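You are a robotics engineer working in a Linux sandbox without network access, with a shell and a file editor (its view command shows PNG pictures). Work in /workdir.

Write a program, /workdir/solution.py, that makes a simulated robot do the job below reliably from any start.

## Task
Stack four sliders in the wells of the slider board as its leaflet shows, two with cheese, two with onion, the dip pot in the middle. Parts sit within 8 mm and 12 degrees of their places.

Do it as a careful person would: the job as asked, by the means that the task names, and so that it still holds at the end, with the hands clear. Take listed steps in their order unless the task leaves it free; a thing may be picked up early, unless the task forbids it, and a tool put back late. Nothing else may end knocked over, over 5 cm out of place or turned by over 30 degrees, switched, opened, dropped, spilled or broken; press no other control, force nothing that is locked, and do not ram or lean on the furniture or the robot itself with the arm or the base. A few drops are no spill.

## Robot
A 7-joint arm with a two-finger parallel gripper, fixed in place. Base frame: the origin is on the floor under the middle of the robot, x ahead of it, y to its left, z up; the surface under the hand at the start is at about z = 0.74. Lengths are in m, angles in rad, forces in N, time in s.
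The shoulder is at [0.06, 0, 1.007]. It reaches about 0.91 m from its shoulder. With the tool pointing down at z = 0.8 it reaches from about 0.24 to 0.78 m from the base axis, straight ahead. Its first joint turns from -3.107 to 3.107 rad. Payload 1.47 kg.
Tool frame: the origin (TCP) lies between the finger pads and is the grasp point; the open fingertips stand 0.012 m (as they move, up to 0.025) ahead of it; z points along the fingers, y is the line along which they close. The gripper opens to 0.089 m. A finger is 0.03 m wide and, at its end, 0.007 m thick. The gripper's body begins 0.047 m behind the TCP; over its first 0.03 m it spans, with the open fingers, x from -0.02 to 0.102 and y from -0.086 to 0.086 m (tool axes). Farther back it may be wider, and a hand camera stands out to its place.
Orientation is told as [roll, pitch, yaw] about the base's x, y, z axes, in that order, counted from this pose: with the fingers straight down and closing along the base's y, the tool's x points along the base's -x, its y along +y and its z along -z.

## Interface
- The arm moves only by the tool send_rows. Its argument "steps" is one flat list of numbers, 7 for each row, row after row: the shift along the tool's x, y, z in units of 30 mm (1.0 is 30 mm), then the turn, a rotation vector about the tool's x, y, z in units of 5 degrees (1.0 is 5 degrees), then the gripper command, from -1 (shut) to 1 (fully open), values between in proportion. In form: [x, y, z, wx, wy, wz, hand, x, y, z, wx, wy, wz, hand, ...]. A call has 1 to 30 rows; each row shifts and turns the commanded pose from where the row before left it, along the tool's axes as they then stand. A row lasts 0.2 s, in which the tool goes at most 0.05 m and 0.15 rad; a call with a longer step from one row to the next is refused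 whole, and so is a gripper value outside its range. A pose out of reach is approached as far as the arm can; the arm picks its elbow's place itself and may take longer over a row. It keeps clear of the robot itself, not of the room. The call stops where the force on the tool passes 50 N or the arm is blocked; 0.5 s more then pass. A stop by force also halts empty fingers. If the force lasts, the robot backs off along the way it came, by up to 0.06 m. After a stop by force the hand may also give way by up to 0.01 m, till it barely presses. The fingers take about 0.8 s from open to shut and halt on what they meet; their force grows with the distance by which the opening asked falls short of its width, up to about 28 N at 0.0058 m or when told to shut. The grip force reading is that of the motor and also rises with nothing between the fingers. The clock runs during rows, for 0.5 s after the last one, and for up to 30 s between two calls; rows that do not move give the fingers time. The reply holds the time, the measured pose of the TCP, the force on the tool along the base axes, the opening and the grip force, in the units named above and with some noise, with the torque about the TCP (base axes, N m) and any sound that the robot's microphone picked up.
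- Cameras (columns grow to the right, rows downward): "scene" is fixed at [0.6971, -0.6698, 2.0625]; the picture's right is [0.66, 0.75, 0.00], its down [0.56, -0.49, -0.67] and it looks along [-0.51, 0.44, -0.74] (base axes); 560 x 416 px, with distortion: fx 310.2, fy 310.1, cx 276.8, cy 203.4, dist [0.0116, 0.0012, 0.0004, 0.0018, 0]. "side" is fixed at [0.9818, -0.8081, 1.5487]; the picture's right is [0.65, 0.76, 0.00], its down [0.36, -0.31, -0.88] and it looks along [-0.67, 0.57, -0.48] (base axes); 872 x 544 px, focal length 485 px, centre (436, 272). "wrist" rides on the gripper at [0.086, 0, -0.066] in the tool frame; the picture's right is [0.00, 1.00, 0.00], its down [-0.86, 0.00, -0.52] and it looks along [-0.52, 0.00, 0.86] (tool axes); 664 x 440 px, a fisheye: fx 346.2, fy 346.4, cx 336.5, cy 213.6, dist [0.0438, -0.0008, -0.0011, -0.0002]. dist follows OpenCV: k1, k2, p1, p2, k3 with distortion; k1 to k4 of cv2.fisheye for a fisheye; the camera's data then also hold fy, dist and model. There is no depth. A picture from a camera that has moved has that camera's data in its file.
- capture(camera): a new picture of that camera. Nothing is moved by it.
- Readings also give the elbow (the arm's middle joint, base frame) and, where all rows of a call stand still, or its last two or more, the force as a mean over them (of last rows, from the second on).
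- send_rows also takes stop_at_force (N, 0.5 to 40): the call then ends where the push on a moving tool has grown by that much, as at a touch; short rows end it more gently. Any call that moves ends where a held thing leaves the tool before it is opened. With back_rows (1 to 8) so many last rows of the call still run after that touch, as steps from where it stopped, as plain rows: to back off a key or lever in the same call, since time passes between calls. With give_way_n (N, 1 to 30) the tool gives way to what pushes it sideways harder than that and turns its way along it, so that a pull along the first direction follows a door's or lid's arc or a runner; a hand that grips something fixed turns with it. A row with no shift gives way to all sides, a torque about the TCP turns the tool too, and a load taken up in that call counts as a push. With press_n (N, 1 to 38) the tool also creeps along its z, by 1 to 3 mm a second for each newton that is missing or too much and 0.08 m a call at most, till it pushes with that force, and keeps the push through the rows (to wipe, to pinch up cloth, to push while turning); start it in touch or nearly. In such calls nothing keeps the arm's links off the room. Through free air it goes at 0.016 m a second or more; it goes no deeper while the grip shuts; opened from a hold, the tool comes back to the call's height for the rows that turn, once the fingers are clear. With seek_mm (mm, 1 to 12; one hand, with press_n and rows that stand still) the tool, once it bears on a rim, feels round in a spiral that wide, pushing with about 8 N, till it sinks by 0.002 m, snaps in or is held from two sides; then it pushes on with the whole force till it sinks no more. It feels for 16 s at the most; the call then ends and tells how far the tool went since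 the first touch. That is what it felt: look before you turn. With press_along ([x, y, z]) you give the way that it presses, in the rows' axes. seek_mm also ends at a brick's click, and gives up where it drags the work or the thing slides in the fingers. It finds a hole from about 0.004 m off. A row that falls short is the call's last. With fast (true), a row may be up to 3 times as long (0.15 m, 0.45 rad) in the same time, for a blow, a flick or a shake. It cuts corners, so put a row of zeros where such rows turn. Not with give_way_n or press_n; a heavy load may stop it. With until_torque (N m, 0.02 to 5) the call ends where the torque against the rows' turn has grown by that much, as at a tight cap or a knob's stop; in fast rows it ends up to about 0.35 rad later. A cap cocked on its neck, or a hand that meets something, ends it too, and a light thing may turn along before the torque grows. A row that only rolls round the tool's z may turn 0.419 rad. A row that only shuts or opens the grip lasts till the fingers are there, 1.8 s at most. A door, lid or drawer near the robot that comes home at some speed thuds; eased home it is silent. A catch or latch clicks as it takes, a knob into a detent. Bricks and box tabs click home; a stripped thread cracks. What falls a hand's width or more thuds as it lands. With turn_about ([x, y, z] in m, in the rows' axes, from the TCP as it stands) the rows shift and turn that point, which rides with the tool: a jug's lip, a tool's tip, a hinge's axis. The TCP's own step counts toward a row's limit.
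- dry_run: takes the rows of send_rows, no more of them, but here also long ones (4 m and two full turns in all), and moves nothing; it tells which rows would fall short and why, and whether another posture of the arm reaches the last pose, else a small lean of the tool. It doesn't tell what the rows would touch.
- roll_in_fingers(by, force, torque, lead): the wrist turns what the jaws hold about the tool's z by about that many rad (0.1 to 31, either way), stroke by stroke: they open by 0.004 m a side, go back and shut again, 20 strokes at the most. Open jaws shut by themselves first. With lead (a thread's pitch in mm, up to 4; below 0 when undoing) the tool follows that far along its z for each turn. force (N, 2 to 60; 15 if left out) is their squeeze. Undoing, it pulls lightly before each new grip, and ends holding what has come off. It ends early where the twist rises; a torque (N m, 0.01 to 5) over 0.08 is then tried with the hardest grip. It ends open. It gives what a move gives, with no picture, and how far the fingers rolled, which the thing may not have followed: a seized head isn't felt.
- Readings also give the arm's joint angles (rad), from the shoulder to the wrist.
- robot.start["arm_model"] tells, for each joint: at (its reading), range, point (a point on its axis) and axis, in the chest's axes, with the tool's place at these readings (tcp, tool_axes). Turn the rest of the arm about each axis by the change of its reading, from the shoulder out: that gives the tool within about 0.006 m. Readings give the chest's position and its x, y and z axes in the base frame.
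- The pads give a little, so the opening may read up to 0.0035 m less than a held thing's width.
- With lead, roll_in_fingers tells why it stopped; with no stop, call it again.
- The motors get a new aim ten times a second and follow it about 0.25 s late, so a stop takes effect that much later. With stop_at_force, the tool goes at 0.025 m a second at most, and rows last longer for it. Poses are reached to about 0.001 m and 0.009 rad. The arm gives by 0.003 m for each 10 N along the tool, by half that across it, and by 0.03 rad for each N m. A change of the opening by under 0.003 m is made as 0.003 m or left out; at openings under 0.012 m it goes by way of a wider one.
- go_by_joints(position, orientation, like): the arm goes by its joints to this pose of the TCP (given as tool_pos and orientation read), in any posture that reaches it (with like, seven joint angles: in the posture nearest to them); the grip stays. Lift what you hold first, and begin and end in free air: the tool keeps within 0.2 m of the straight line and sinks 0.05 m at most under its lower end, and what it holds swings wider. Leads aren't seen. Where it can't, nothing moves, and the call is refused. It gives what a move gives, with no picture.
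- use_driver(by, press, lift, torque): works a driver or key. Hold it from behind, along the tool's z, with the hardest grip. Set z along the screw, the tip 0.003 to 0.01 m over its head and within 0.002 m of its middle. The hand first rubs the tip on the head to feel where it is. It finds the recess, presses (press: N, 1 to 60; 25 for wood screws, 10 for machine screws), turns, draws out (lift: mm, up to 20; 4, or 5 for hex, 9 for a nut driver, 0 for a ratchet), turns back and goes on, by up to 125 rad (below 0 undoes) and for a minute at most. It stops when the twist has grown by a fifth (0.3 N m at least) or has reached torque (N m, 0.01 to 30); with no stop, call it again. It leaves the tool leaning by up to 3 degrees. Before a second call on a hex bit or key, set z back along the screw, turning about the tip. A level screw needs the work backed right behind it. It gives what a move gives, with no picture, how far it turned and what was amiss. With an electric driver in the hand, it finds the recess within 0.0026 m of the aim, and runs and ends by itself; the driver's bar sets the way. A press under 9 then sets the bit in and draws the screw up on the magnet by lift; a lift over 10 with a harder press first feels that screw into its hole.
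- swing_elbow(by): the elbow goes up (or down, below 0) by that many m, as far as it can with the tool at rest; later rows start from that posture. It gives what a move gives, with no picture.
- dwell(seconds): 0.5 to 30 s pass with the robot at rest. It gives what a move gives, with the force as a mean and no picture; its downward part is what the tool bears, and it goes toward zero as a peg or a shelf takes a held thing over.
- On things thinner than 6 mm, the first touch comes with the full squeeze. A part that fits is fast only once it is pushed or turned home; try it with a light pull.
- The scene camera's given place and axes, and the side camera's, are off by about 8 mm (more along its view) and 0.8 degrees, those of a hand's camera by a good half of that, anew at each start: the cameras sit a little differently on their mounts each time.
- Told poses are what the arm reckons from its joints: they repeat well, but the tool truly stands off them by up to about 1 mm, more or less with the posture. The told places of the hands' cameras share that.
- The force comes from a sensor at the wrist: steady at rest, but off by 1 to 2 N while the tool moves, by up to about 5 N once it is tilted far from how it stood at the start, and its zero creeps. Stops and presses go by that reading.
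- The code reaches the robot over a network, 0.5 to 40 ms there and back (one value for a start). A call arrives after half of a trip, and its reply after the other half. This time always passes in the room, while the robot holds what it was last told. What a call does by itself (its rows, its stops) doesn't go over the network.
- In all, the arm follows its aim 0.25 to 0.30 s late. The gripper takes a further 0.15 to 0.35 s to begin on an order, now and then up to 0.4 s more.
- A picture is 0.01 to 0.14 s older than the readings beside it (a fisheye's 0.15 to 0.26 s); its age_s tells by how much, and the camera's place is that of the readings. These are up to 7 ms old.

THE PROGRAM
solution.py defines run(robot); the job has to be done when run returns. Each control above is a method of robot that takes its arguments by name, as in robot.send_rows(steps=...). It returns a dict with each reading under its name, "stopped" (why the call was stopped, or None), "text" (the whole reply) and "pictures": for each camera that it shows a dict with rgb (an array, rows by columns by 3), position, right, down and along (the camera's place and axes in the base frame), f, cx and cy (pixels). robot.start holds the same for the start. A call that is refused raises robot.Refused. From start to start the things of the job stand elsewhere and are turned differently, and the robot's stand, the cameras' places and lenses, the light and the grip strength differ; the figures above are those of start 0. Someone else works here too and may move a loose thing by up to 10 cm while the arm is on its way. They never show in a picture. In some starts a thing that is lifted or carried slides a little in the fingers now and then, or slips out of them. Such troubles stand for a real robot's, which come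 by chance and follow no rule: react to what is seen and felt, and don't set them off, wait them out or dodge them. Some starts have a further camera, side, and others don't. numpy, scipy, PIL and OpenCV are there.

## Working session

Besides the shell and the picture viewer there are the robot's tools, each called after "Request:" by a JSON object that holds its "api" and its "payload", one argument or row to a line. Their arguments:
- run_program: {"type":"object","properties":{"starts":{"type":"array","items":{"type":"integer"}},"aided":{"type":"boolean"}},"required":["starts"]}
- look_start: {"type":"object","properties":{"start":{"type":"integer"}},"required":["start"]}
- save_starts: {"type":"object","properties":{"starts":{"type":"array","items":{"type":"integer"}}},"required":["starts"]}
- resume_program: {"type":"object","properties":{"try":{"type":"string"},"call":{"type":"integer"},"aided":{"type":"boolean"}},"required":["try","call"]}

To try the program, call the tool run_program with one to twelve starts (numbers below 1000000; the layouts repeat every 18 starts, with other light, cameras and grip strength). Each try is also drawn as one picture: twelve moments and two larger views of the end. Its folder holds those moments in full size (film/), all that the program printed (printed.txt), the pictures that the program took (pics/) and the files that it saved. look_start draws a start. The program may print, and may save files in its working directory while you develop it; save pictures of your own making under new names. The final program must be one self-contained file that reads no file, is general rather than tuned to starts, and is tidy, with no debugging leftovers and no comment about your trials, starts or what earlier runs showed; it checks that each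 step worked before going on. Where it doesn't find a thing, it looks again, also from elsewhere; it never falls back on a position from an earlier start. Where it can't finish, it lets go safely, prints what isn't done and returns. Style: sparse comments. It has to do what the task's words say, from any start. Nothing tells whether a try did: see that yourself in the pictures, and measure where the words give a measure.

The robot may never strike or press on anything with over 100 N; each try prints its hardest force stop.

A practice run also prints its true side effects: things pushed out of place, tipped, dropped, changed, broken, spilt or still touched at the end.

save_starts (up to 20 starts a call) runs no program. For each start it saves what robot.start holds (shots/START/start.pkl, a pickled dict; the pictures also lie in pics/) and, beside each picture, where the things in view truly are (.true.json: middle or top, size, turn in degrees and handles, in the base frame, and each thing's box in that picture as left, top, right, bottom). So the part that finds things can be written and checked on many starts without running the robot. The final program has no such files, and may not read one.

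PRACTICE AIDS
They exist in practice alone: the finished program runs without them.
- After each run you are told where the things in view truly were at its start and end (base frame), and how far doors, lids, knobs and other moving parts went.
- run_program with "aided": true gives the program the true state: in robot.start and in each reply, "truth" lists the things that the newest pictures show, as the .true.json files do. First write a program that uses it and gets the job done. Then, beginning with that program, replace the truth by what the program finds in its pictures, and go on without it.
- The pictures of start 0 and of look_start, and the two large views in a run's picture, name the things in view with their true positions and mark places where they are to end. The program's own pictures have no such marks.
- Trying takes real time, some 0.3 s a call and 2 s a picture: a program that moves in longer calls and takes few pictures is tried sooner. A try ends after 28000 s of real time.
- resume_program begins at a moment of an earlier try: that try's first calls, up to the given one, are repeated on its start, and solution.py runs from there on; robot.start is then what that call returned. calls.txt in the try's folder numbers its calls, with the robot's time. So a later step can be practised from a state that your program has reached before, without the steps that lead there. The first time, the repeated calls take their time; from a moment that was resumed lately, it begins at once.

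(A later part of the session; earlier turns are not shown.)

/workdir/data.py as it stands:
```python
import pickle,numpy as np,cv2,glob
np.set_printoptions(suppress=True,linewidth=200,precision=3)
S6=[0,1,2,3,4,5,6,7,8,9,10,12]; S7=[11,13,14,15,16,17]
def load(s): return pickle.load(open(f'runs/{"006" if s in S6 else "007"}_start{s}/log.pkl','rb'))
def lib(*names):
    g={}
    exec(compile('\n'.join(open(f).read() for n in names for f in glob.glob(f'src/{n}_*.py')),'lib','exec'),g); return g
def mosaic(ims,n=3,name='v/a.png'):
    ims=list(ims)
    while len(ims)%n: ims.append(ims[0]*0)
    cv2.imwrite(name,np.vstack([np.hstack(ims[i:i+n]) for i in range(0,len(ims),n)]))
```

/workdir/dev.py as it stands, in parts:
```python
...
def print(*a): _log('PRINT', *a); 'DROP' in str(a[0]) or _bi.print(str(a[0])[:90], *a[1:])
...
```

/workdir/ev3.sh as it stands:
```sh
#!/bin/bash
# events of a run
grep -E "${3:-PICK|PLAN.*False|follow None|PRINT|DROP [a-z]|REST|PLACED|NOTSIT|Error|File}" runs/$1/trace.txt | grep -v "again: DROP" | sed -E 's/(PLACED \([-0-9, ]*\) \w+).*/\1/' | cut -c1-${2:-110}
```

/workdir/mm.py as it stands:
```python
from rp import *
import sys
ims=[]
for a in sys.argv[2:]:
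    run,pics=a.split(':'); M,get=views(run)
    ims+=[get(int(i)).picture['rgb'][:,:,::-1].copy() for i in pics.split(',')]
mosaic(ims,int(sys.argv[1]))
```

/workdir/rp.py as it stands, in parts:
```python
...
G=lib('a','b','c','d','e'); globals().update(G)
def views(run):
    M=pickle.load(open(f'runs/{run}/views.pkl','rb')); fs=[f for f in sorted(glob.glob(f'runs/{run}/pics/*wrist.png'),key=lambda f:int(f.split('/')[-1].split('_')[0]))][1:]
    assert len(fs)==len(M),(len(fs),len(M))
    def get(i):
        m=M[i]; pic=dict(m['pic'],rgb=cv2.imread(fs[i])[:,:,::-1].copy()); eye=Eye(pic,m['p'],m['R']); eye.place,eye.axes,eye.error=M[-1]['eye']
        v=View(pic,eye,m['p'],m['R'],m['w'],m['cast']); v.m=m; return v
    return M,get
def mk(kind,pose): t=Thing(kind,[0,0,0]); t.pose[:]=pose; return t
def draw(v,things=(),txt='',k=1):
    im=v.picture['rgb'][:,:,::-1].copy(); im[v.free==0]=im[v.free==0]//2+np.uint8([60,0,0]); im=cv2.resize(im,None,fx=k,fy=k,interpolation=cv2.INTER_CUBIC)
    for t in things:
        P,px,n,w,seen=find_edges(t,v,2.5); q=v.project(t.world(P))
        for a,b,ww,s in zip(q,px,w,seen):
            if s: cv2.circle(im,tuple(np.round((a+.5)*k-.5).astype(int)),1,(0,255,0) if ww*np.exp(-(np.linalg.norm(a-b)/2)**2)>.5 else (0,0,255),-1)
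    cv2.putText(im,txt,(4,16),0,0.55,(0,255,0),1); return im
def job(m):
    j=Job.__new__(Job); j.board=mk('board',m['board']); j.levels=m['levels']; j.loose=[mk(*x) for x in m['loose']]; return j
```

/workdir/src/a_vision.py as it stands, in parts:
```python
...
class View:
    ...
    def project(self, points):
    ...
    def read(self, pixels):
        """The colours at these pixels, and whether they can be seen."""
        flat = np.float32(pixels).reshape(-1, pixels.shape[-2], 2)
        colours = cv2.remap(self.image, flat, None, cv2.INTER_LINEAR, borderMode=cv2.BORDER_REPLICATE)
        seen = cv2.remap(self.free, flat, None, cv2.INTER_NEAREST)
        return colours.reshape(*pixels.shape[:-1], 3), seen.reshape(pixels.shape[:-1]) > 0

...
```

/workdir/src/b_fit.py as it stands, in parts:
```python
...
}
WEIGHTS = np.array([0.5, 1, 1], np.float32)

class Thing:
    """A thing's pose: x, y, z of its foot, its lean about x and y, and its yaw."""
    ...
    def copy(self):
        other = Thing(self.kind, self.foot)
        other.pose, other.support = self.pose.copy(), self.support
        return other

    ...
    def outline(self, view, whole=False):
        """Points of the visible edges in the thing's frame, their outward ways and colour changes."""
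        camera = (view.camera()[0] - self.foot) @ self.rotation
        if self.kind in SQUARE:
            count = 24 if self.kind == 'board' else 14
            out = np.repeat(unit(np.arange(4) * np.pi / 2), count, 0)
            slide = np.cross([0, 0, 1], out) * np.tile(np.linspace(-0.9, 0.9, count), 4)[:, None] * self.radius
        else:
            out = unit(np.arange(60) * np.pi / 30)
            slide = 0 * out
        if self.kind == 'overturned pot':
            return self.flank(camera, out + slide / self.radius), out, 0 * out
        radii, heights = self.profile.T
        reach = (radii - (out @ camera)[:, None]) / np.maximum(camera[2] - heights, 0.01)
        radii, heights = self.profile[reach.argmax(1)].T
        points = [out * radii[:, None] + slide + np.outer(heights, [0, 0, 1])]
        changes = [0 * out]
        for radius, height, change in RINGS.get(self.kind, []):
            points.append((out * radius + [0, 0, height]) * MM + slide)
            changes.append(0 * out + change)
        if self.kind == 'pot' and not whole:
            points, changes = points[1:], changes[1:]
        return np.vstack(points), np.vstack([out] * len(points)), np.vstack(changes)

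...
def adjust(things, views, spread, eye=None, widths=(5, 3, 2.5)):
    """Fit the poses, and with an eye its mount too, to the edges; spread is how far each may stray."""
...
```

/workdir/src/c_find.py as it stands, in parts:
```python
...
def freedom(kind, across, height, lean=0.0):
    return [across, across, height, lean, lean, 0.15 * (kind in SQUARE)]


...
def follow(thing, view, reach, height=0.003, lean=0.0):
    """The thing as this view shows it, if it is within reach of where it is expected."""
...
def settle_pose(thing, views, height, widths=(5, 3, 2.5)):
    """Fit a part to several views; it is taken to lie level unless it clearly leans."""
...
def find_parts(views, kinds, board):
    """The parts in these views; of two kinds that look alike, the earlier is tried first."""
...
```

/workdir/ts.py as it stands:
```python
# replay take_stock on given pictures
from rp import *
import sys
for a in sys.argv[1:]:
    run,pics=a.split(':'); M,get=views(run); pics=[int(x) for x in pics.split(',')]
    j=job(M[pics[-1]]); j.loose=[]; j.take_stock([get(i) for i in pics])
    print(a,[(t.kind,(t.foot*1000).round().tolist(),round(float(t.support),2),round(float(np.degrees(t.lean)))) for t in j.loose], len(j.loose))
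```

Request:
{"api": "run_program", "payload": {
  "starts": [43,44,47,51,53,59],
  "aided": true
}}

```text
start 43: the program ran to its end; ended at 926 s after 689 calls; force stops 0; side effects: none; picture: runs/053_start43/film.png
truly, at the start (base frame, m): slider board middle [0.373, 0.5, 0.748], turned -52.0 degrees; dip pot middle [0.289, 0.373, 0.755], turned 162.0 degrees; bun base middle [0.136, 0.493, 0.752], turned 135.0 degrees; grilled patty middle [0.181, 0.401, 0.747], turned -174.0 degrees; cheese square middle [0.43, 0.167, 0.751], turned -44.0 degrees; bun top middle [0.076, 0.552, 0.756], turned 135.0 degrees; bun base middle [0.194, 0.552, 0.752], turned -155.0 degrees; grilled patty middle [0.269, 0.28, 0.747], turned -144.0 degrees; cheese square middle [0.487, 0.227, 0.751], turned -38.0 degrees; bun top middle [0.135, 0.611, 0.756], turned -175.0 degrees; bun base middle [0.253, 0.611, 0.752], turned -85.0 degrees; grilled patty middle [0.353, 0.224, 0.751], turned -167.0 degrees; onion slice middle [0.544, 0.287, 0.752], turned -32.0 degrees; bun top middle [0.193, 0.67, 0.756], turned -125.0 degrees; bun base middle [0.311, 0.67, 0.752], turned -15.0 degrees; grilled patty middle [0.482, 0.358, 0.751], turned 168.0 degrees
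truly, at the end (base frame, m): slider board middle [0.374, 0.502, 0.748], turned -51.0 degrees; dip pot middle [0.373, 0.502, 0.767], turned 167.0 degrees; bun base middle [0.3, 0.511, 0.76], turned 94.0 degrees; grilled patty middle [0.365, 0.428, 0.775], turned 170.0 degrees; cheese square middle [0.366, 0.428, 0.784], turned -51.0 degrees; bun top middle [0.301, 0.51, 0.799], turned 86.0 degrees; bun base middle [0.367, 0.43, 0.76], turned 168.0 degrees; grilled patty middle [0.447, 0.495, 0.775], turned -158.0 degrees; cheese square middle [0.301, 0.51, 0.784], turned -51.0 degrees; bun top middle [0.381, 0.576, 0.801], turned -161.0 degrees; bun base middle [0.447, 0.495, 0.76], turned -118.0 degrees; grilled patty middle [0.301, 0.511, 0.775], turned -165.0 degrees; onion slice middle [0.448, 0.494, 0.785], turned -50.0 degrees; bun top middle [0.448, 0.494, 0.801], turned -165.0 degrees; bun base middle [0.382, 0.576, 0.76], turned -60.0 degrees; grilled patty middle [0.383, 0.575, 0.775], turned 166.0 degrees
Trying again: something lies where the onion belongs.
Done: four sliders and the dip pot are on the board.

start 44: the program ran to its end; ended at 793 s after 574 calls; force stops 0; side effects: none; picture: runs/053_start44/film.png
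truly, at the start (base frame, m): slider board middle [0.282, 0.598, 0.748], turned -47.0 degrees; dip pot middle [0.191, 0.501, 0.755], turned 54.0 degrees; bun base middle [0.014, 0.562, 0.752], turned 136.0 degrees; grilled patty middle [0.249, 0.339, 0.751], turned 135.0 degrees; cheese square middle [0.308, 0.28, 0.751], turned -45.0 degrees; bun top middle [-0.047, 0.621, 0.756], turned 136.0 degrees; bun base middle [0.071, 0.621, 0.752], turned -154.0 degrees; grilled patty middle [0.307, 0.398, 0.751], turned 170.0 degrees; cheese square middle [0.367, 0.338, 0.751], turned -39.0 degrees; bun top middle [0.011, 0.68, 0.756], turned -174.0 degrees; bun base middle [0.129, 0.681, 0.752], turned -84.0 degrees; grilled patty middle [0.353, 0.224, 0.747], turned 38.0 degrees; onion slice middle [0.425, 0.397, 0.752], turned -33.0 degrees; bun top middle [0.115, 0.471, 0.752], turned 154.0 degrees; bun base middle [0.187, 0.74, 0.752], turned -14.0 degrees; grilled patty middle [0.425, 0.515, 0.751], turned -120.0 degrees
truly, at the end (base frame, m): slider board middle [0.282, 0.598, 0.748], turned -47.0 degrees; dip pot middle [0.282, 0.598, 0.767], turned 56.0 degrees; bun base middle [0.209, 0.602, 0.76], turned 99.0 degrees; grilled patty middle [0.133, 0.709, 0.751], turned 77.0 degrees; cheese square middle [0.308, 0.279, 0.751], turned -45.0 degrees; bun top middle [-0.047, 0.621, 0.756], turned 136.0 degrees; bun base middle [0.285, 0.672, 0.76], turned 159.0 degrees; grilled patty middle [0.279, 0.525, 0.775], turned 139.0 degrees; cheese square middle [0.367, 0.337, 0.751], turned -39.0 degrees; bun top middle [0.011, 0.68, 0.756], turned -174.0 degrees; bun base middle [0.28, 0.525, 0.76], turned -125.0 degrees; grilled patty middle [0.355, 0.597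, 0.775], turned 87.0 degrees; onion slice middle [0.425, 0.396, 0.752], turned -33.0 degrees; bun top middle [0.115, 0.471, 0.752], turned 154.0 degrees; bun base middle [0.357, 0.595, 0.76], turned 1.0 degrees; grilled patty middle [0.209, 0.6, 0.775], turned -132.0 degrees
Trying again: nothing was felt under the onion.
Stopping: no patty was found.
Not done: 1 x patty, 2 x onion, 2 x cheese, 4 x bun top

start 47: the program ran to its end; ended at 1016 s after 749 calls; force stops 0; side effects: none; picture: runs/053_start47/film.png
truly, at the start (base frame, m): slider board middle [0.366, 0.451, 0.748], turned -48.0 degrees; dip pot middle [0.237, 0.222, 0.755], turned -180.0 degrees; bun base middle [0.093, 0.438, 0.752], turned 135.0 degrees; grilled patty middle [0.343, 0.192, 0.751], turned 137.0 degrees; cheese square middle [0.404, 0.134, 0.751], turned -43.0 degrees; bun top middle [0.034, 0.498, 0.756], turned 135.0 degrees; bun base middle [0.163, 0.325, 0.748], turned 115.0 degrees; grilled patty middle [0.399, 0.252, 0.751], turned 172.0 degrees; cheese square middle [0.461, 0.195, 0.751], turned -37.0 degrees; bun top middle [0.095, 0.568, 0.756], turned 71.0 degrees; bun base middle [0.173, 0.518, 0.752], turned 31.0 degrees; grilled patty middle [0.279, 0.335, 0.747], turned 149.0 degrees; onion slice middle [0.517, 0.255, 0.752], turned -31.0 degrees; bun top middle [0.166, 0.634, 0.756], turned -66.0 degrees; bun base middle [0.27, 0.613, 0.752], turned -15.0 degrees; grilled patty middle [0.513, 0.373, 0.751], turned -118.0 degrees
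truly, at the end (base frame, m): slider board middle [0.366, 0.451, 0.748], turned -48.0 degrees; dip pot middle [0.366, 0.451, 0.767], turned -70.0 degrees; bun base middle [0.293, 0.455, 0.76], turned 94.0 degrees; grilled patty middle [0.362, 0.378, 0.775], turned 133.0 degrees; cheese square middle [0.363, 0.378, 0.784], turned -138.0 degrees; bun top middle [0.292, 0.454, 0.799], turned 88.0 degrees; bun base middle [0.363, 0.377, 0.76], turned 138.0 degrees; grilled patty middle [0.293, 0.456, 0.775], turned 177.0 degrees; cheese square middle [0.292, 0.455, 0.784], turned -48.0 degrees; bun top middle [0.362, 0.378, 0.799], turned -22.0 degrees; bun base middle [0.369, 0.525, 0.76], turned -5.0 degrees; grilled patty middle [0.44, 0.447, 0.775], turned 134.0 degrees; onion slice middle [0.44, 0.447, 0.785], turned -18.0 degrees; bun top middle [0.439, 0.449, 0.801], turned -104.0 degrees; bun base middle [0.44, 0.448, 0.76], turned -26.0 degrees; grilled patty middle [0.369, 0.525, 0.775], turned -115.0 degrees
Trying again: the onion is no longer where it was seen.
Trying again: the bun top slipped out of the fingers.
Done: four sliders and the dip pot are on the board.

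start 51: the program ran to its end; ended at 1137 s after 828 calls; force stops 0; side effects: none; picture: runs/053_start51/film.png
truly, at the start (base frame, m): slider board middle [0.458, 0.561, 0.748], turned -46.0 degrees; dip pot middle [0.306, 0.5, 0.755], turned 128.0 degrees; bun base middle [0.226, 0.444, 0.748], turned 61.0 degrees; grilled patty middle [0.343, 0.433, 0.747], turned 138.0 degrees; cheese square middle [0.485, 0.244, 0.751], turned -45.0 degrees; bun top middle [0.126, 0.572, 0.756], turned 135.0 degrees; bun base middle [0.244, 0.572, 0.752], turned -155.0 degrees; grilled patty middle [0.484, 0.362, 0.751], turned 170.0 degrees; cheese square middle [0.543, 0.303, 0.751], turned -39.0 degrees; bun top middle [0.185, 0.631, 0.756], turned -175.0 degrees; bun base middle [0.303, 0.631, 0.752], turned -85.0 degrees; grilled patty middle [0.543, 0.421, 0.751], turned -155.0 degrees; onion slice middle [0.602, 0.362, 0.752], turned -33.0 degrees; bun top middle [0.243, 0.69, 0.756], turned -125.0 degrees; bun base middle [0.361, 0.69, 0.752], turned -15.0 degrees; grilled patty middle [0.601, 0.48, 0.751], turned -120.0 degrees
truly, at the end (base frame, m): slider board middle [0.456, 0.561, 0.748], turned -47.0 degrees; dip pot middle [0.457, 0.56, 0.767], turned -72.0 degrees; bun base middle [0.383, 0.564, 0.76], turned 33.0 degrees; grilled patty middle [0.454, 0.489, 0.775], turned 121.0 degrees; cheese square middle [0.455, 0.486, 0.784], turned -134.0 degrees; bun top middle [0.382, 0.563, 0.799], turned -151.0 degrees; bun base middle [0.459, 0.634, 0.76], turned 168.0 degrees; grilled patty middle [0.383, 0.564, 0.775], turned 168.0 degrees; cheese square middle [0.383, 0.565, 0.784], turned -46.0 degrees; bun top middle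 [0.46, 0.634, 0.801], turned 149.0 degrees; bun base middle [0.53, 0.559, 0.76], turned -122.0 degrees; grilled patty middle [0.53, 0.558, 0.775], turned -153.0 degrees; onion slice middle [0.53, 0.558, 0.785], turned -23.0 degrees; bun top middle [0.454, 0.487, 0.799], turned -157.0 degrees; bun base middle [0.454, 0.488, 0.76], turned -97.0 degrees; grilled patty middle [0.459, 0.634, 0.775], turned 9.0 degrees
Trying again: the fingers met something beside the overturned dip pot.
Trying again: the patty leans too far and has to be set down first.
Trying again: the bun top is no longer where it was seen.
Done: four sliders and the dip pot are on the board.

start 53: the program ran to its end; ended at 1068 s after 783 calls; force stops 0; side effects: none; picture: runs/053_start53/film.png
truly, at the start (base frame, m): slider board middle [0.287, 0.528, 0.748], turned -47.0 degrees; dip pot middle [0.157, 0.424, 0.755], turned 34.0 degrees; bun base middle [0.217, 0.351, 0.748], turned 39.0 degrees; grilled patty middle [0.284, 0.304, 0.751], turned 135.0 degrees; cheese square middle [0.343, 0.244, 0.751], turned -45.0 degrees; bun top middle [0.019, 0.597, 0.756], turned 137.0 degrees; bun base middle [0.137, 0.6, 0.752], turned -153.0 degrees; grilled patty middle [0.343, 0.362, 0.751], turned 170.0 degrees; cheese square middle [0.402, 0.303, 0.751], turned -39.0 degrees; bun top middle [0.076, 0.658, 0.756], turned -173.0 degrees; bun base middle [0.194, 0.661, 0.752], turned -83.0 degrees; grilled patty middle [0.401, 0.421, 0.751], turned -155.0 degrees; onion slice middle [0.461, 0.362, 0.752], turned -33.0 degrees; bun top middle [0.132, 0.718, 0.756], turned -123.0 degrees; bun base middle [0.25, 0.722, 0.752], turned -13.0 degrees; grilled patty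 middle [0.444, 0.225, 0.747], turned 32.0 degrees
truly, at the end (base frame, m): slider board middle [0.287, 0.528, 0.748], turned -47.0 degrees; dip pot middle [0.287, 0.528, 0.767], turned 2.0 degrees; bun base middle [0.285, 0.456, 0.76], turned 31.0 degrees; grilled patty middle [0.29, 0.601, 0.775], turned -167.0 degrees; cheese square middle [0.282, 0.453, 0.784], turned -137.0 degrees; bun top middle [0.292, 0.6, 0.801], turned 86.0 degrees; bun base middle [0.214, 0.531, 0.76], turned 167.0 degrees; grilled patty middle [0.285, 0.455, 0.775], turned 84.0 degrees; cheese square middle [0.215, 0.531, 0.784], turned -47.0 degrees; bun top middle [0.214, 0.531, 0.799], turned 64.0 degrees; bun base middle [0.361, 0.526, 0.76], turned -119.0 degrees; grilled patty middle [0.214, 0.53, 0.775], turned -163.0 degrees; onion slice middle [0.361, 0.525, 0.785], turned -36.0 degrees; bun top middle [0.285, 0.454, 0.799], turned -175.0 degrees; bun base middle [0.29, 0.602, 0.76], turned -77.0 degrees; grilled patty middle [0.36, 0.525, 0.775], turned 35.0 degrees
Trying again: the patty is no longer where it was seen.
Trying again: the bun top leans too far and has to be set down first.
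Done: four sliders and the dip pot are on the board.

start 59: the program ran to its end; ended at 977 s after 751 calls; force stops 0; side effects: none; picture: runs/053_start59/film.png
truly, at the start (base frame, m): slider board middle [0.371, 0.467, 0.748], turned -53.0 degrees; dip pot middle [0.286, 0.296, 0.755], turned 9.0 degrees; bun base middle [0.128, 0.462, 0.752], turned 134.0 degrees; grilled patty middle [0.356, 0.226, 0.751], turned 134.0 degrees; cheese square middle [0.414, 0.165, 0.751], turned -46.0 degrees; bun top middle [0.07, 0.522, 0.756], turned 134.0 degrees; bun base middle [0.194, 0.381, 0.748], turned -86.0 degrees; grilled patty middle [0.416, 0.283, 0.751], turned 169.0 degrees; cheese square middle [0.474, 0.222, 0.751], turned -40.0 degrees; bun top middle [0.129, 0.58, 0.756], turned -176.0 degrees; bun base middle [0.205, 0.536, 0.752], turned 44.0 degrees; grilled patty middle [0.476, 0.34, 0.751], turned -156.0 degrees; onion slice middle [0.534, 0.28, 0.752], turned -34.0 degrees; bun top middle [0.189, 0.637, 0.756], turned -126.0 degrees; bun base middle [0.307, 0.634, 0.752], turned -16.0 degrees; grilled patty middle [0.536, 0.398, 0.751], turned -121.0 degrees
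truly, at the end (base frame, m): slider board middle [0.371, 0.467, 0.748], turned -53.0 degrees; dip pot middle [0.371, 0.468, 0.767], turned -71.0 degrees; bun base middle [0.298, 0.478, 0.76], turned 90.0 degrees; grilled patty middle [0.361, 0.396, 0.775], turned 134.0 degrees; cheese square middle [0.299, 0.478, 0.784], turned -52.0 degrees; bun top middle [0.298, 0.478, 0.799], turned -177.0 degrees; bun base middle [0.362, 0.395, 0.76], turned -115.0 degrees; grilled patty middle [0.298, 0.478, 0.775], turned 167.0 degrees; cheese square middle [0.361, 0.394, 0.784], turned -143.0 degrees; bun top middle [0.361, 0.395, 0.799], turned 144.0 degrees; bun base middle [0.382, 0.541, 0.76], turned 8.0 degrees; grilled patty middle [0.381, 0.54, 0.775], turned -160.0 degrees; onion slice middle [0.443, 0.458, 0.785], turned -27.0 degrees; bun top middle [0.381, 0.541, 0.801], turned -167.0 degrees; bun base middle [0.444, 0.459, 0.76], turned -55.0 degrees; grilled patty middle [0.443, 0.457, 0.775], turned -124.0 degrees
Trying again: the onion leans too far and has to be set down first.
Done: four sliders and the dip pot are on the board.
```

```bash
cd /workdir && ./ev3.sh 053_start44 130 "PICK|PLAN.*False|follow None|PRINT|DROP [a-z]|REST|PLACED|NOTSIT|Error|File|STOCK patty|PIC" | sed -n '/PLACED (1, 1) base\|PLACED (1, -1) base/,$p' | awk '/PIC [0-9]/{printf "%s ", $3; next}{print}' | tail -75
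```

```text
 222.6 PLACED (1, -1) base
32  225.2 PICK base [70.9, 621.9, 743.4] lean 0.0 sup 0.92 ERR [-0.1, 0.9, -0.6] tilt 0
33 34 35  255.1 PLACED (1, 1) base
36  258.1 PICK base [14.1, 562.1, 744.1] lean 0.0 sup 0.93 ERR [0.1, 0.1, 0.1] tilt 0
37 38  278.2 DROP base [0.173 0.593 0.75 ] d -7 h 0.797
39 40  289.5 STOCK patty [354.1, 227.1, 743.8] lean 0.0 sup 0.89 ERR [1.1, 3.1, 3.8] tilt 0
 289.5 STOCK patty [306.6, 398.6, 745.0] lean 0.0 sup 0.95 ERR [-0.4, 0.6, 1.0] tilt 0
 289.5 STOCK patty [248.0, 339.4, 744.0] lean 0.0 sup 0.96 ERR [-1.0, 0.4, -0.0] tilt 0
 289.5 STOCK patty [423.9, 515.8, 745.1] lean 0.0 sup 0.96 ERR [-1.1, 0.8, 1.1] tilt 0
41  299.4 PICK base [173.6, 593.1, 755.2] lean 0.0 sup 0.84 ERR [-0.4, 0.1, -1.8] tilt 0
42 43 44  329.4 PLACED (-1, 1) base
45  332.4 PICK patty [306.6, 398.6, 745.0] lean 0.0 sup 0.95 ERR [-0.4, 0.6, 1.0] tilt 0
46 47  349.5 DROP patty [0.264 0.487 0.754] d -1 h 0.797
48 49  360.7 STOCK patty [354.1, 227.1, 743.8] lean 0.0 sup 0.89 ERR [1.1, 3.1, 3.8] tilt 0
 360.7 STOCK patty [259.1, 476.2, 750.8] lean 16.4 sup 0.73 ERR [0.5, 2.1, -0.4] tilt 28
 360.7 STOCK patty [423.4, 515.1, 745.4] lean 0.0 sup 0.95 ERR [-1.6, 0.1, 1.4] tilt 0
 360.7 STOCK patty [248.1, 339.4, 743.8] lean 0.0 sup 0.96 ERR [-0.9, 0.4, -0.2] tilt 0
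50  367.8 PICK patty [259.1, 476.2, 750.8] lean 16.4 sup 0.73 ERR [0.5, 2.1, -0.4] tilt 28
51 52 53  386.6 DROP patty [0.26  0.477 0.753] d 8 h 0.797
54 55  397.9 STOCK patty [354.1, 227.1, 743.8] lean 0.0 sup 0.89 ERR [1.1, 3.1, 3.8] tilt 0
 397.9 STOCK patty [258.1, 476.7, 751.1] lean 25.9 sup 0.87 ERR [-0.2, 0.7, -0.6] tilt 27
 397.9 STOCK patty [424.1, 515.2, 744.1] lean 0.0 sup 0.95 ERR [-0.9, 0.2, 0.1] tilt 0
 397.9 STOCK patty [248.2, 339.4, 743.5] lean 0.0 sup 0.96 ERR [-0.8, 0.4, -0.5] tilt 0
56  404.3 PICK patty [258.1, 476.7, 751.1] lean 25.9 sup 0.87 ERR [-0.2, 0.7, -0.6] tilt 27
57 58 59  432.2 PLACED (-1, -1) patty
60  435.2 PICK patty [424.1, 515.2, 744.1] lean 0.0 sup 0.95 ERR [-0.9, 0.2, 0.1] tilt 0
61 62 63  464.5 PLACED (-1, 1) patty
64  467.6 PICK patty [248.2, 339.4, 743.5] lean 0.0 sup 0.96 ERR [-0.8, 0.4, -0.5] tilt 0
65 66 67  496.8 PLACED (1, 1) patty
68  499.9 PICK patty [354.1, 227.1, 743.8] lean 0.0 sup 0.89 ERR [1.1, 3.1, 3.8] tilt 0
69 70 71  531.9 PLACED (1, -1) patty
72  534.9 PICK onion [484.1, 455.6, 748.0] lean 0.0 sup 0.88 ERR [59.1, 59.6, -0.5] tilt 0
73 74  553.4 DROP onion [0.294 0.662 0.78 ] d -38 h 0.797
75 76 77  569.5 NOTSIT (1, 1) 2
 569.5 PICK onion [294.2, 660.6, 780.0] lean 6.5 sup 0.65 ERR [-130.4, 264.8, 31.4] tilt 0
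78 79 80 81  602.0 PRINT Trying again: nothing was felt under the onion.
 602.0 REST [0.129 0.681 0.744] lean 0
82 83 84  625.4 follow None patty [285.0, 671.4, 767.4] lean 0.0 sup 0.00 ERR [-70.0, 74.4, -0.6] tilt 0
 625.4 NOTSIT (1, 1) 1
85 86  632.0 follow None patty [285.0, 671.4, 767.4] lean 0.0 sup 0.00 ERR [-70.0, 74.4, -0.6] tilt 0
 632.0 NOTSIT (1, 1) 1
 632.0 follow None patty [285.0, 671.4, 767.4] lean 0.0 sup 0.00 ERR [-70.0, 74.4, -0.6] tilt 0
 632.0 NOTSIT (1, 1) 1
87 88 89 90 91 92 93 94 95 96 97 98 99 100 101 102 103 104 105 106 107 108 109 110 111 112 113 114 115 116 117 118 119 120 121 122 123 124  793.0 PRINT Stopping: no patty was found.
 793.0 PRINT Not done: 1 x patty, 2 x onion, 2 x cheese, 4 x bun top
```

```bash
cd /workdir && sed -n '/PIC 77/,/PIC 84/p' runs/053_start44/trace.txt | grep -v "STOCK" | cut -c1-170 | sed -E 's/ q [-0-9. ]*//' | grep -vE "F \[-?0\.[0-9], -?0\.[0-9], -?0\.[0-9]\] w 0\.08" | head -42; python mm.py 3 053_start44:75,77,79,80,81,82
```

```text
 569.5 PIC 77
 569.5 follow board [281.9, 597.9, 739.4] lean 0.0 sup 0.99 ERR [-0.1, -0.1, -0.1] tilt 0 dyaw -0.2
 569.5 follow pot [281.1, 597.8, 751.4] lean 0.1 sup 0.99 ERR [-0.8, -0.1, -0.6] tilt 0
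 569.5 follow onion [295.1, 660.7, 781.6] lean 0.2 sup 0.88 ERR [-129.9, 264.7, 33.1] tilt 0
 569.5 NOTSIT (1, 1) 2
 569.5 follow patty [354.7, 597.4, 767.5] lean 0.2 sup 0.71 ERR [-0.3, 0.4, -0.5] tilt 0
 569.5 follow patty [208.7, 600.9, 767.9] lean 0.8 sup 0.88 ERR [-0.2, 0.9, -0.1] tilt 0
 569.5 follow patty [278.7, 525.7, 767.9] lean 1.0 sup 0.84 ERR [-0.3, 0.8, -0.1] tilt 0
 569.5 PICK onion [294.2, 660.6, 780.0] lean 6.5 sup 0.65 ERR [-130.4, 264.8, 31.4] tilt 0
 569.5 PLAN twist -0 tilt 1 rel 6 roll -4 seats True gap 1000.0
 571.9    . 415 [0.2981, 0.6633, 0.8808] [-0.078, 0.023, -1.917] F [-0.3, -1.2, -0.1] w 0.064 0.1
 572.9    . 416 [0.2981, 0.6632, 0.8806] [-0.078, 0.023, -1.917] F [-0.3, -1.5, 0.0] w 0.064 0.1
 572.9 PIC 78
 572.9 follow onion [293.3, 658.6, 777.0] lean 6.5 sup 0.74 ERR [-131.4, 262.8, 28.5] tilt 0
 572.9 settle_pose onion [293.7, 659.0, 776.0] lean 0.0 sup 0.62 ERR [-131.3, 263.0, 27.5] tilt 0
 572.9 PLAN twist 52 tilt 4 rel 4 roll 0 seats True gap 3.1
 576.0    . 418 [0.2943, 0.6583, 0.879] [0.002, 0.07, -0.998] F [-0.6, -1.4, 0.0] w 0.064 0.1
 577.1    . 419 [0.2942, 0.6584, 0.8792] [0.002, 0.07, -0.998] F [-0.3, -1.2, -0.2] w 0.064 0.1
 577.1 PIC 79
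 577.1 follow onion [298.9, 654.7, 771.2] lean 0.0 sup 0.67 ERR [-126.1, 258.7, 22.7] tilt 0
 577.1 settle_pose onion [298.8, 654.7, 771.2] lean 0.0 sup 0.56 ERR [-126.2, 258.7, 22.7] tilt 0
 580.5    . 421 [0.299, 0.6535, 0.8101] [0.0, 0.07, -0.998] F [-0.6, -0.8, 0.6] w 0.064 0.0
 581.6    . 422 [0.299, 0.6534, 0.8108] [0.002, 0.07, -0.998] F [-0.7, -1.0, 0.3] w 0.064 0.1
 581.6 PIC 80
 581.6 follow onion [302.2, 651.9, 770.9] lean 0.0 sup 0.58 ERR [-122.8, 255.9, 22.4] tilt 0
 581.6 settle_pose onion [301.9, 652.0, 771.1] lean 0.0 sup 0.46 ERR [-123.1, 256.0, 22.6] tilt 0
 582.5    . 424 [0.3011, 0.6516, 0.8105] [0.002, 0.07, -0.989] F [-0.4, -0.9, -0.1] w 0.064 0.1
 584.2    . 425 [0.3017, 0.6525, 0.7937] [-0.005, 0.068, -0.998] F [-0.1, -1.1, 0.4] w 0.064 0.0
 586.7    . 426 [0.3022, 0.6517, 0.7938] [-0.005, 0.07, -0.999] F [-0.2, -1.0, 0.5] w 0.0497 11.4
 587.8    . 427 [0.3022, 0.6517, 0.7938] [-0.005, 0.07, -0.999] F [-0.3, -1.1, 0.3] w 0.0497 11.6
 588.8    . 428 [0.3021, 0.6517, 0.7938] [-0.005, 0.07, -0.999] F [-0.3, -1.0, 0.3] w 0.0497 11.4
 589.8    . 429 [0.3021, 0.6518, 0.7938] [-0.005, 0.07, -0.999] F [-0.4, -0.9, 0.4] w 0.0497 11.3
 590.9    . 430 [0.3021, 0.6518, 0.7938] [-0.005, 0.07, -0.999] F [-0.3, -1.2, 0.8] w 0.0497 11.3
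 590.9 GRIPPED 0.0497 11.3
 590.9 PLACE (1, 1) onion [284.7, 671.3, 781.4] lean 0.0 sup 0.00 ERR [-140.3, 275.3, 32.9] tilt 0
 591.8    . 431 [0.3023, 0.6515, 0.8194] [-0.007, 0.068, -0.998] F [-0.2, -1.2, -0.5] w 0.0497 11.1
 594.6    . 432 [0.2846, 0.6714, 0.8205] [-0.011, 0.07, -2.391] F [-0.5, -0.8, -0.4] w 0.0497 11.3
 595.3    . 433 [0.2848, 0.6711, 0.8175] [-0.011, 0.07, -2.391] F [-0.7, -0.9, -0.2] w 0.0497 11.4
 596.4    . 434 [0.2848, 0.6712, 0.818] [-0.011, 0.07, -2.391] F [-0.5, -0.8, -0.3] w 0.0497 11.7
 596.4 PIC 81
 596.4 HOLD0 onion [284.8, 671.5, 795.3] lean 0.3 sup 0.46 ERR [-140.2, 275.5, 46.8] tilt 0
 596.4 HOLD1 onion [284.2, 671.2, 792.8] lean 0.3 sup 0.91 ERR [-140.8, 275.2, 44.3] tilt 0
```

View /workdir/v/a.png

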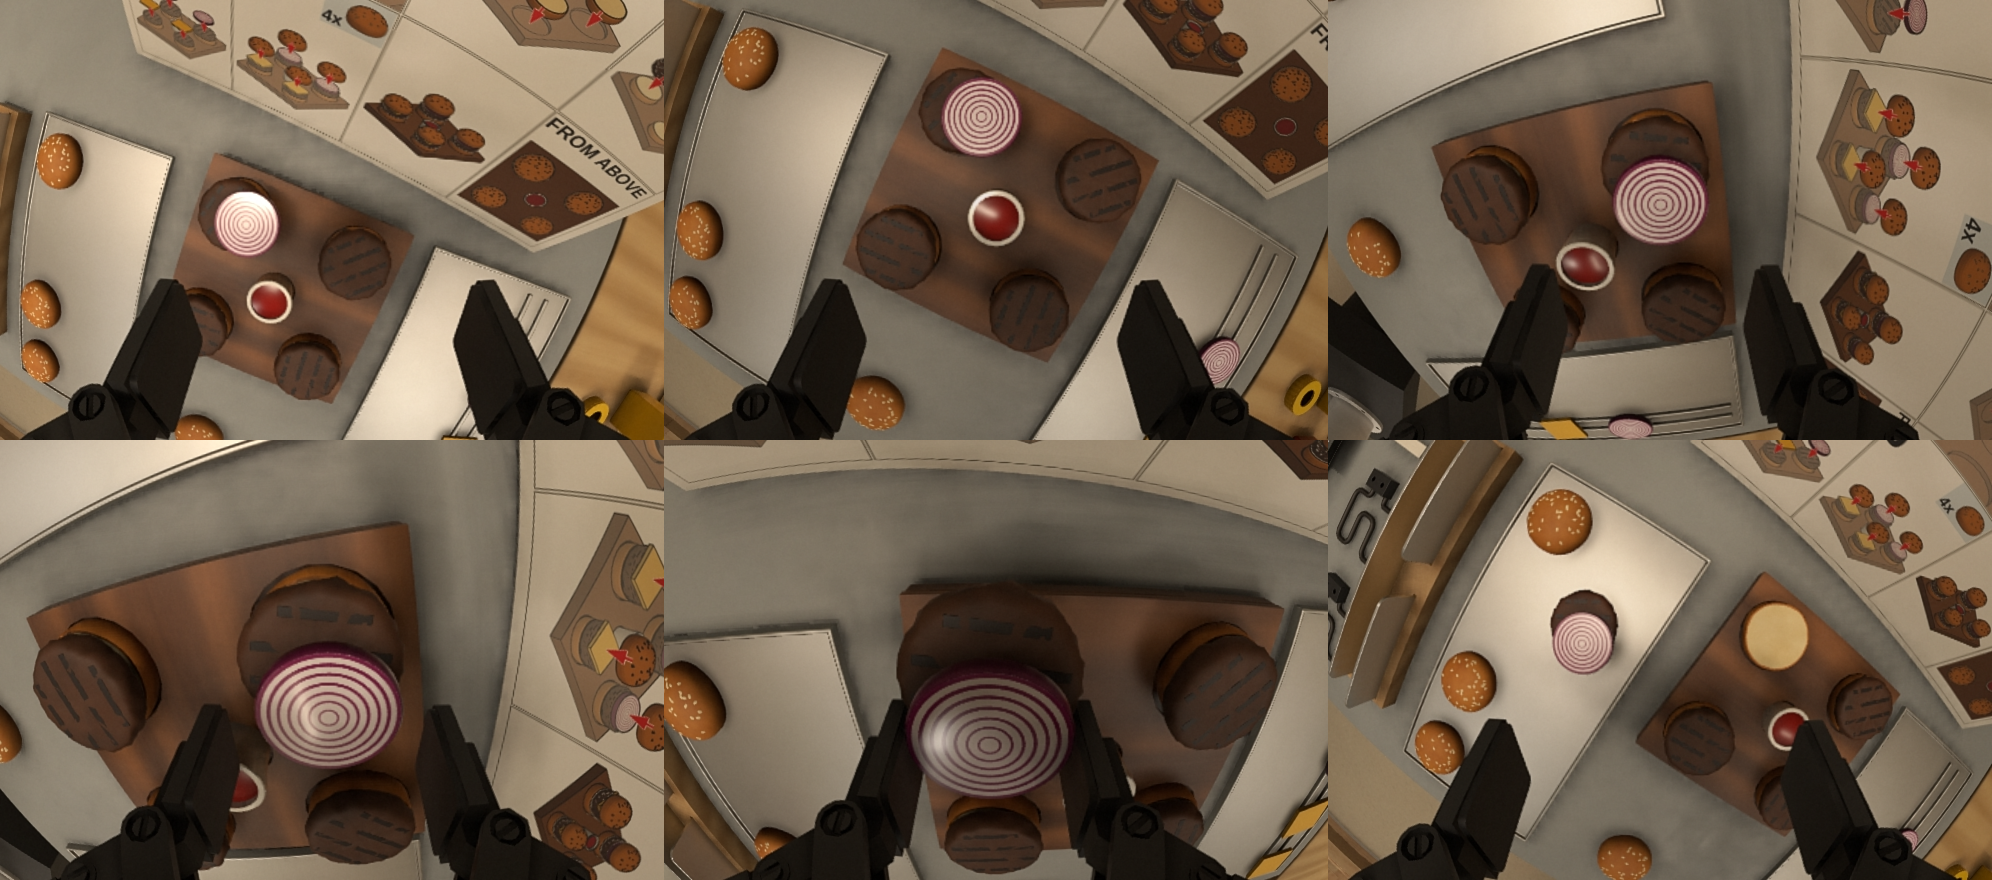

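```bash
cd /workdir && cat > x11.py <<'E'
from rp import *
M,get=views('053_start44'); V={i:get(i) for i in range(75,81)}
def sh(t): return '%s lean %.1f sup %.2f'%((t.foot*1000).round(1),np.degrees(t.lean),t.support)
g=Thing('onion',[.2951,.6607,.7816]); adjust([g],list(V.values()),freedom('onion',.003,.003,.1)); print('all',sh(g))
for i,v in V.items():
    h=g.copy(); adjust([h],[v],freedom('onion',.003,.003)); print(i,sh(h))
import builtins
sp=G['settle_pose']
def sp2(t,views,*a):
    r=sp(t,views,*a); print('   guess',sh(t),'->',sh(r),len(views)); return r
G['settle_pose']=sp2
j=job(M[76]); print([sh(t) for t in find_parts([V[75],V[76]],['onion'],j.board)])
bad=mk(*[x for x in M[77]['loose'] if x[0]=='onion' and x[1][2]>.76][0])
ims=[]
for t in (g,bad):
  for i in (75,76,78,80):
    v=V[i]; px=v.project(g.middle)*3; ims.append(cv2.getRectSubPix(draw(v,[t],k=3),(480,400),tuple(map(float,px))))
mosaic(ims,4)
E
python x11.py
```

```text
all [295.2 660.7 781.7] lean 0.3 sup 0.76
75 [295.9 660.8 781.9] lean 0.3 sup 0.57
76 [294.7 661.4 783.2] lean 0.3 sup 0.69
77 [295.1 660.6 781.8] lean 0.3 sup 0.89
78 [295.1 660.7 781.6] lean 0.3 sup 0.84
79 [295.1 660.9 781.7] lean 0.3 sup 0.74
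80 [295.4 660.5 781.4] lean 0.3 sup 0.92
   guess [295.3 661.  782. ] lean 0.0 sup 0.00 -> [295.1 660.7 779.4] lean 0.0 sup 0.64 2
   guess [292.2 663.8 795. ] lean 0.0 sup 0.00 -> [294.2 660.6 780. ] lean 6.5 sup 0.65 2
   guess [295.3 656.5 768. ] lean 0.0 sup 0.00 -> [295.4 659.3 773.2] lean 0.0 sup 0.59 2
['[294.2 660.6 780. ] lean 6.5 sup 0.65']
```

View /workdir/v/a.png

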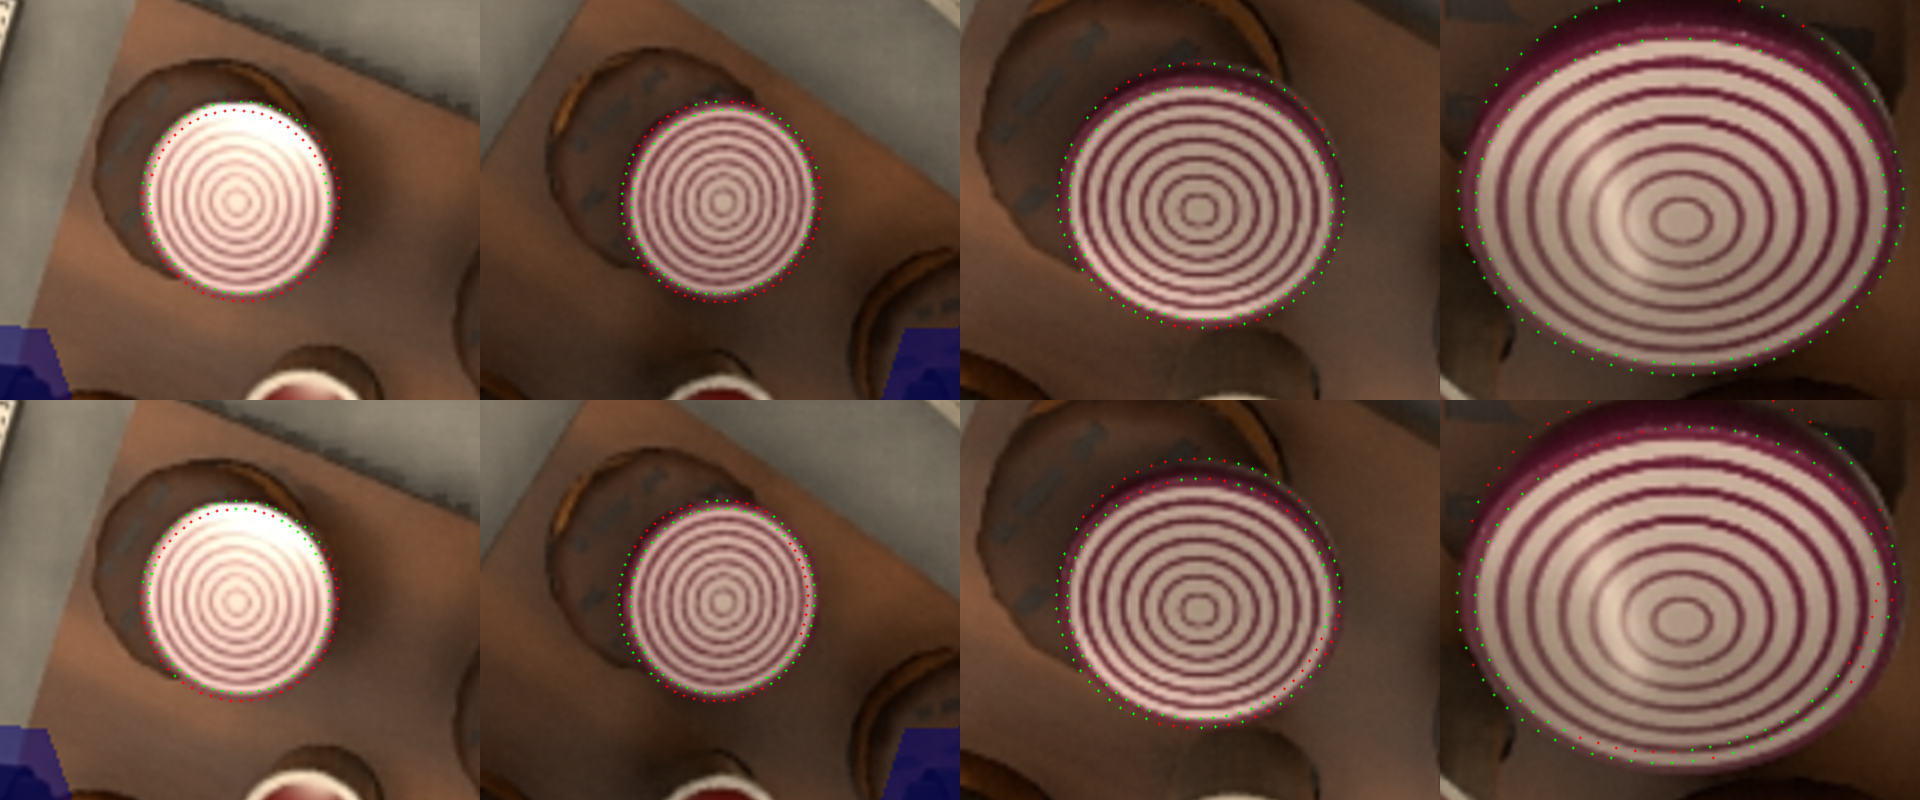

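```bash
cd /workdir && cat > on.py <<'E'
# replay onion approaches / holds / sits under variants of the silhouette edge
from rp import *
import re,sys,os
from multiprocessing import Pool
old=Thing.outline
def variant(c):
    def outline(self,view,whole=False):
        p,o,ch=old(self,view,whole)
        if self.kind=='onion': ch[:60]=c
        return p,o,ch
    Thing.outline=outline
VAR=[(0,0,0),(0,-1,1),(0.5,-1,1),(0.3,-1.5,1.5)]
def one(run):
    cv2.setNumThreads(1); out=[]
    try: M,get=views(run)
    except Exception as e: return out
    L=open(f'runs/{run}/trace.txt').read().split('\n')
    for n,l in enumerate(L):
        m=re.search(r'PICK onion \[(.*?)\] lean (\S+)',l)
        if not m: continue
        foot=np.array(eval(m[1]))/1000; pics=[]
        for k in L[n+1:]:
            if 'GRIPPED' in k or 'PRINT' in k: break
            if ' PIC ' in k: pics.append(int(k.split()[-1]))
        if 'GRIPPED' not in k or len(pics)<2: continue
        c=[mk(*x) for x in M[pics[0]-1]['loose'] if x[0]=='onion' and np.linalg.norm(x[1][:3]-foot)<.001]
        if not c: continue
        V=[get(i) for i in pics]; T=[np.array(x['centre']) for x in V[-1].m['truth'] or [] if x['name']=='onion slice' and np.hypot(*(x['centre']-foot)[:2])<.015]
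        row=[]
        for ch in VAR:
            variant(ch); p=c[0].copy()
            for i in range(len(V)):
                s=follow(p,V[i],.015 if i<len(V)-1 else .008)
                if s is None: p=None; break
                p=settle_pose(s,V[:i+1],.004)
            row.append((np.nan,)*4 if p is None else (p.support,p.foot[2]*1000,np.degrees(p.lean),(p.middle-T[0])[2]*1000 if T else np.nan))
        out.append((run,pics[0],foot[2]>.753 or c[0].lean>0,np.array(row)))
    return out
if __name__=='__main__':
    runs=[r.split('/')[-1] for g in sys.argv[1:] for r in sorted(glob.glob('runs/'+g)) if os.path.exists(r+'/views.pkl')]
    with Pool(2) as p: R=[x for o in p.imap(one,runs) for x in o]
    A=np.array([r[3] for r in R if not r[2]]); print(len(A),'plain: none',np.isnan(A[...,0]).sum(0),'sup',np.nanmean(A[...,0],0),np.nanmin(A[...,0],0),'dz',np.nanmean(A[...,3],0),np.nanstd(A[...,3],0),'lean',np.nanmax(A[...,2],0))
    for r in R:
        if r[2]: print(r[0],r[1],' | '.join('%.2f %.1f %2.0f %.1f'%tuple(x) for x in r[3]))
E
time python on.py '029*' '030*' '03[2-9]*' '04*' '052*' '053*' 2>&1 | tail -40
```

```text
70 plain: none [0 0 0 0] sup [0.936 0.869 0.931 0.918] [0.873 0.768 0.859 0.855] dz [0.835 0.451 0.68  0.488] [0.752 0.748 0.744 0.726] lean [0. 0. 0. 0.]
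029_start103 47 0.95 748.5  0 nan | 0.90 748.1  0 nan | 0.94 748.3  0 nan | 0.94 748.1  0 nan
029_start134 47 0.93 749.0  0 nan | 0.89 748.7  0 nan | 0.95 748.8  0 nan | 0.93 748.7  0 nan
030_start58 47 0.96 748.8  0 0.3 | 0.89 748.3  0 -0.2 | 0.97 748.7  0 0.2 | 0.94 748.5  0 -0.0
030_start87 56 0.94 749.3  0 0.8 | 0.88 748.9  0 0.4 | 0.94 749.2  0 0.7 | 0.91 748.9  0 0.4
032_start222 47 0.93 748.8  0 0.3 | 0.87 748.5  0 -0.0 | 0.93 748.7  0 0.2 | 0.90 748.6  0 0.1
037_start0 84 0.89 750.0 22 nan | 0.89 750.0 22 nan | 0.89 750.3 22 nan | 0.89 750.2 23 nan
037_start9 77 0.96 749.4  0 0.9 | 0.88 749.1  0 0.6 | 0.95 749.3  0 0.8 | 0.93 749.2  0 0.7
047_start4 60 0.94 748.1  0 -0.4 | 0.89 747.6  0 -0.9 | 0.95 748.0  0 -0.5 | 0.91 747.8  0 -0.7
048_start8 60 0.95 750.1  0 nan | 0.91 749.7  0 nan | 0.96 750.0  0 nan | 0.95 749.8  0 nan
049_start10 78 0.93 749.6  0 1.1 | 0.86 749.3  0 0.8 | 0.93 749.4  0 0.9 | 0.90 749.3  0 0.8
049_start5 82 0.80 750.7 17 nan | 0.87 750.8 18 nan | 0.86 752.1 20 nan | 0.88 751.9 20 nan
053_start43 71 0.95 748.9  0 0.4 | 0.86 748.7  0 0.2 | 0.94 748.7  0 0.2 | 0.93 748.6  0 0.1
053_start43 76 0.91 753.9 36 -0.2 | 0.88 753.8 36 -0.4 | 0.93 753.9 36 -0.3 | 0.91 753.8 36 -0.4
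053_start44 78 0.46 771.1  0 nan | 0.86 781.7  0 nan | 0.90 781.9  0 nan | 0.89 781.8  0 nan
053_start47 87 0.94 750.8 16 nan | 0.89 750.7 17 nan | 0.95 750.8 16 nan | 0.93 750.6 16 nan
053_start53 87 0.85 753.1 18 nan | 0.86 753.1 18 nan | 0.86 755.4 21 nan | 0.84 754.2 19 nan
053_start53 91 0.95 750.3  0 1.8 | 0.88 749.8  0 1.3 | 0.94 750.1  0 1.6 | 0.93 749.9  0 1.4
real	0m14.689s
user	0m26.723s
sys	0m0.625s
```

```bash
cd /workdir && python es.py 1.3 '029*' '030*' 2>&1 | tail -8; python - <<'E'
def sub(f,a,b,n=1):
    s=open(f).read(); assert s.count(a)>=1,(f,a); open(f,'w').write(s.replace(a,b) if n==0 else s.replace(a,b,n))
f='src/b_fit.py'
sub(f,"""        changes = [0 * out]
""","""        changes = [0 * out + SKINS.get(self.kind, 0)]
""")
sub(f,"""WEIGHTS = np.array""","""# The same change at an outline that could be mistaken for such an edge.
SKINS = {'onion': (0.5, -1, 1)}
WEIGHTS = np.array""")
E
python ts.py 053_start44:75,76 053_start44:82,83; python es.py 1.3 '029*' '030*' 2>&1 | tail -8
```

```text
029_start103 1.3 {} [('overturned pot', [538.0, 292.0, 745.0], np.float64(0.66))]
029_start106 1.3 {'pot': -1, 'base': -4, 'patty': -2, 'onion': -2, 'cheese': -1, 'top': -1} []
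029_start134 1.3 {} [('overturned pot', [430.0, 401.0, 741.0], np.float64(0.77)), ('top', [126.0, 799.0, 745.0], np.float64(0.96)), ('overturned pot', [478.0, 455.0, 744.0], np.float64(0.65))]
029_start68 1.3 {} [('overturned pot', [635.0, 383.0, 742.0], np.float64(0.67)), ('overturned pot', [572.0, 325.0, 742.0], np.float64(0.62))]
029_start97 1.3 {'base': -2, 'top': -4} []
030_start106 1.3 {'pot': -1, 'base': -4, 'patty': -2, 'onion': -2, 'cheese': -1, 'top': -1} []
030_start97 1.3 {'base': -2, 'top': -4} []
16 {(1.3, 'miss'): 34, (1.3, 'odd'): 6} 14.598362669999997
053_start44:75,76 [('onion', [295.0, 661.0, 783.0], 0.74, 0), ('top', [127.0, 799.0, 743.0], 0.98, 0), ('top', [10.0, 680.0, 742.0], 0.99, 0)] 3
053_start44:82,83 [('onion', [131.0, 695.0, 758.0], 0.79, 0), ('top', [11.0, 680.0, 743.0], 0.96, 0), ('top', [127.0, 799.0, 744.0], 0.98, 0)] 3
029_start103 1.3 {} [('overturned pot', [538.0, 292.0, 745.0], np.float64(0.66))]
029_start106 1.3 {'pot': -1, 'base': -4, 'patty': -2, 'onion': -2, 'cheese': -1, 'top': -1} []
029_start134 1.3 {} [('overturned pot', [430.0, 401.0, 741.0], np.float64(0.77)), ('top', [126.0, 799.0, 745.0], np.float64(0.96)), ('overturned pot', [478.0, 455.0, 744.0], np.float64(0.65))]
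029_start68 1.3 {} [('overturned pot', [635.0, 383.0, 742.0], np.float64(0.67)), ('overturned pot', [572.0, 325.0, 742.0], np.float64(0.62))]
029_start97 1.3 {'base': -2, 'top': -4} []
030_start106 1.3 {'pot': -1, 'base': -4, 'patty': -2, 'onion': -2, 'cheese': -1, 'top': -1} []
030_start97 1.3 {'base': -2, 'top': -4} []
16 {(1.3, 'miss'): 34, (1.3, 'odd'): 6} 14.308495181000005
```

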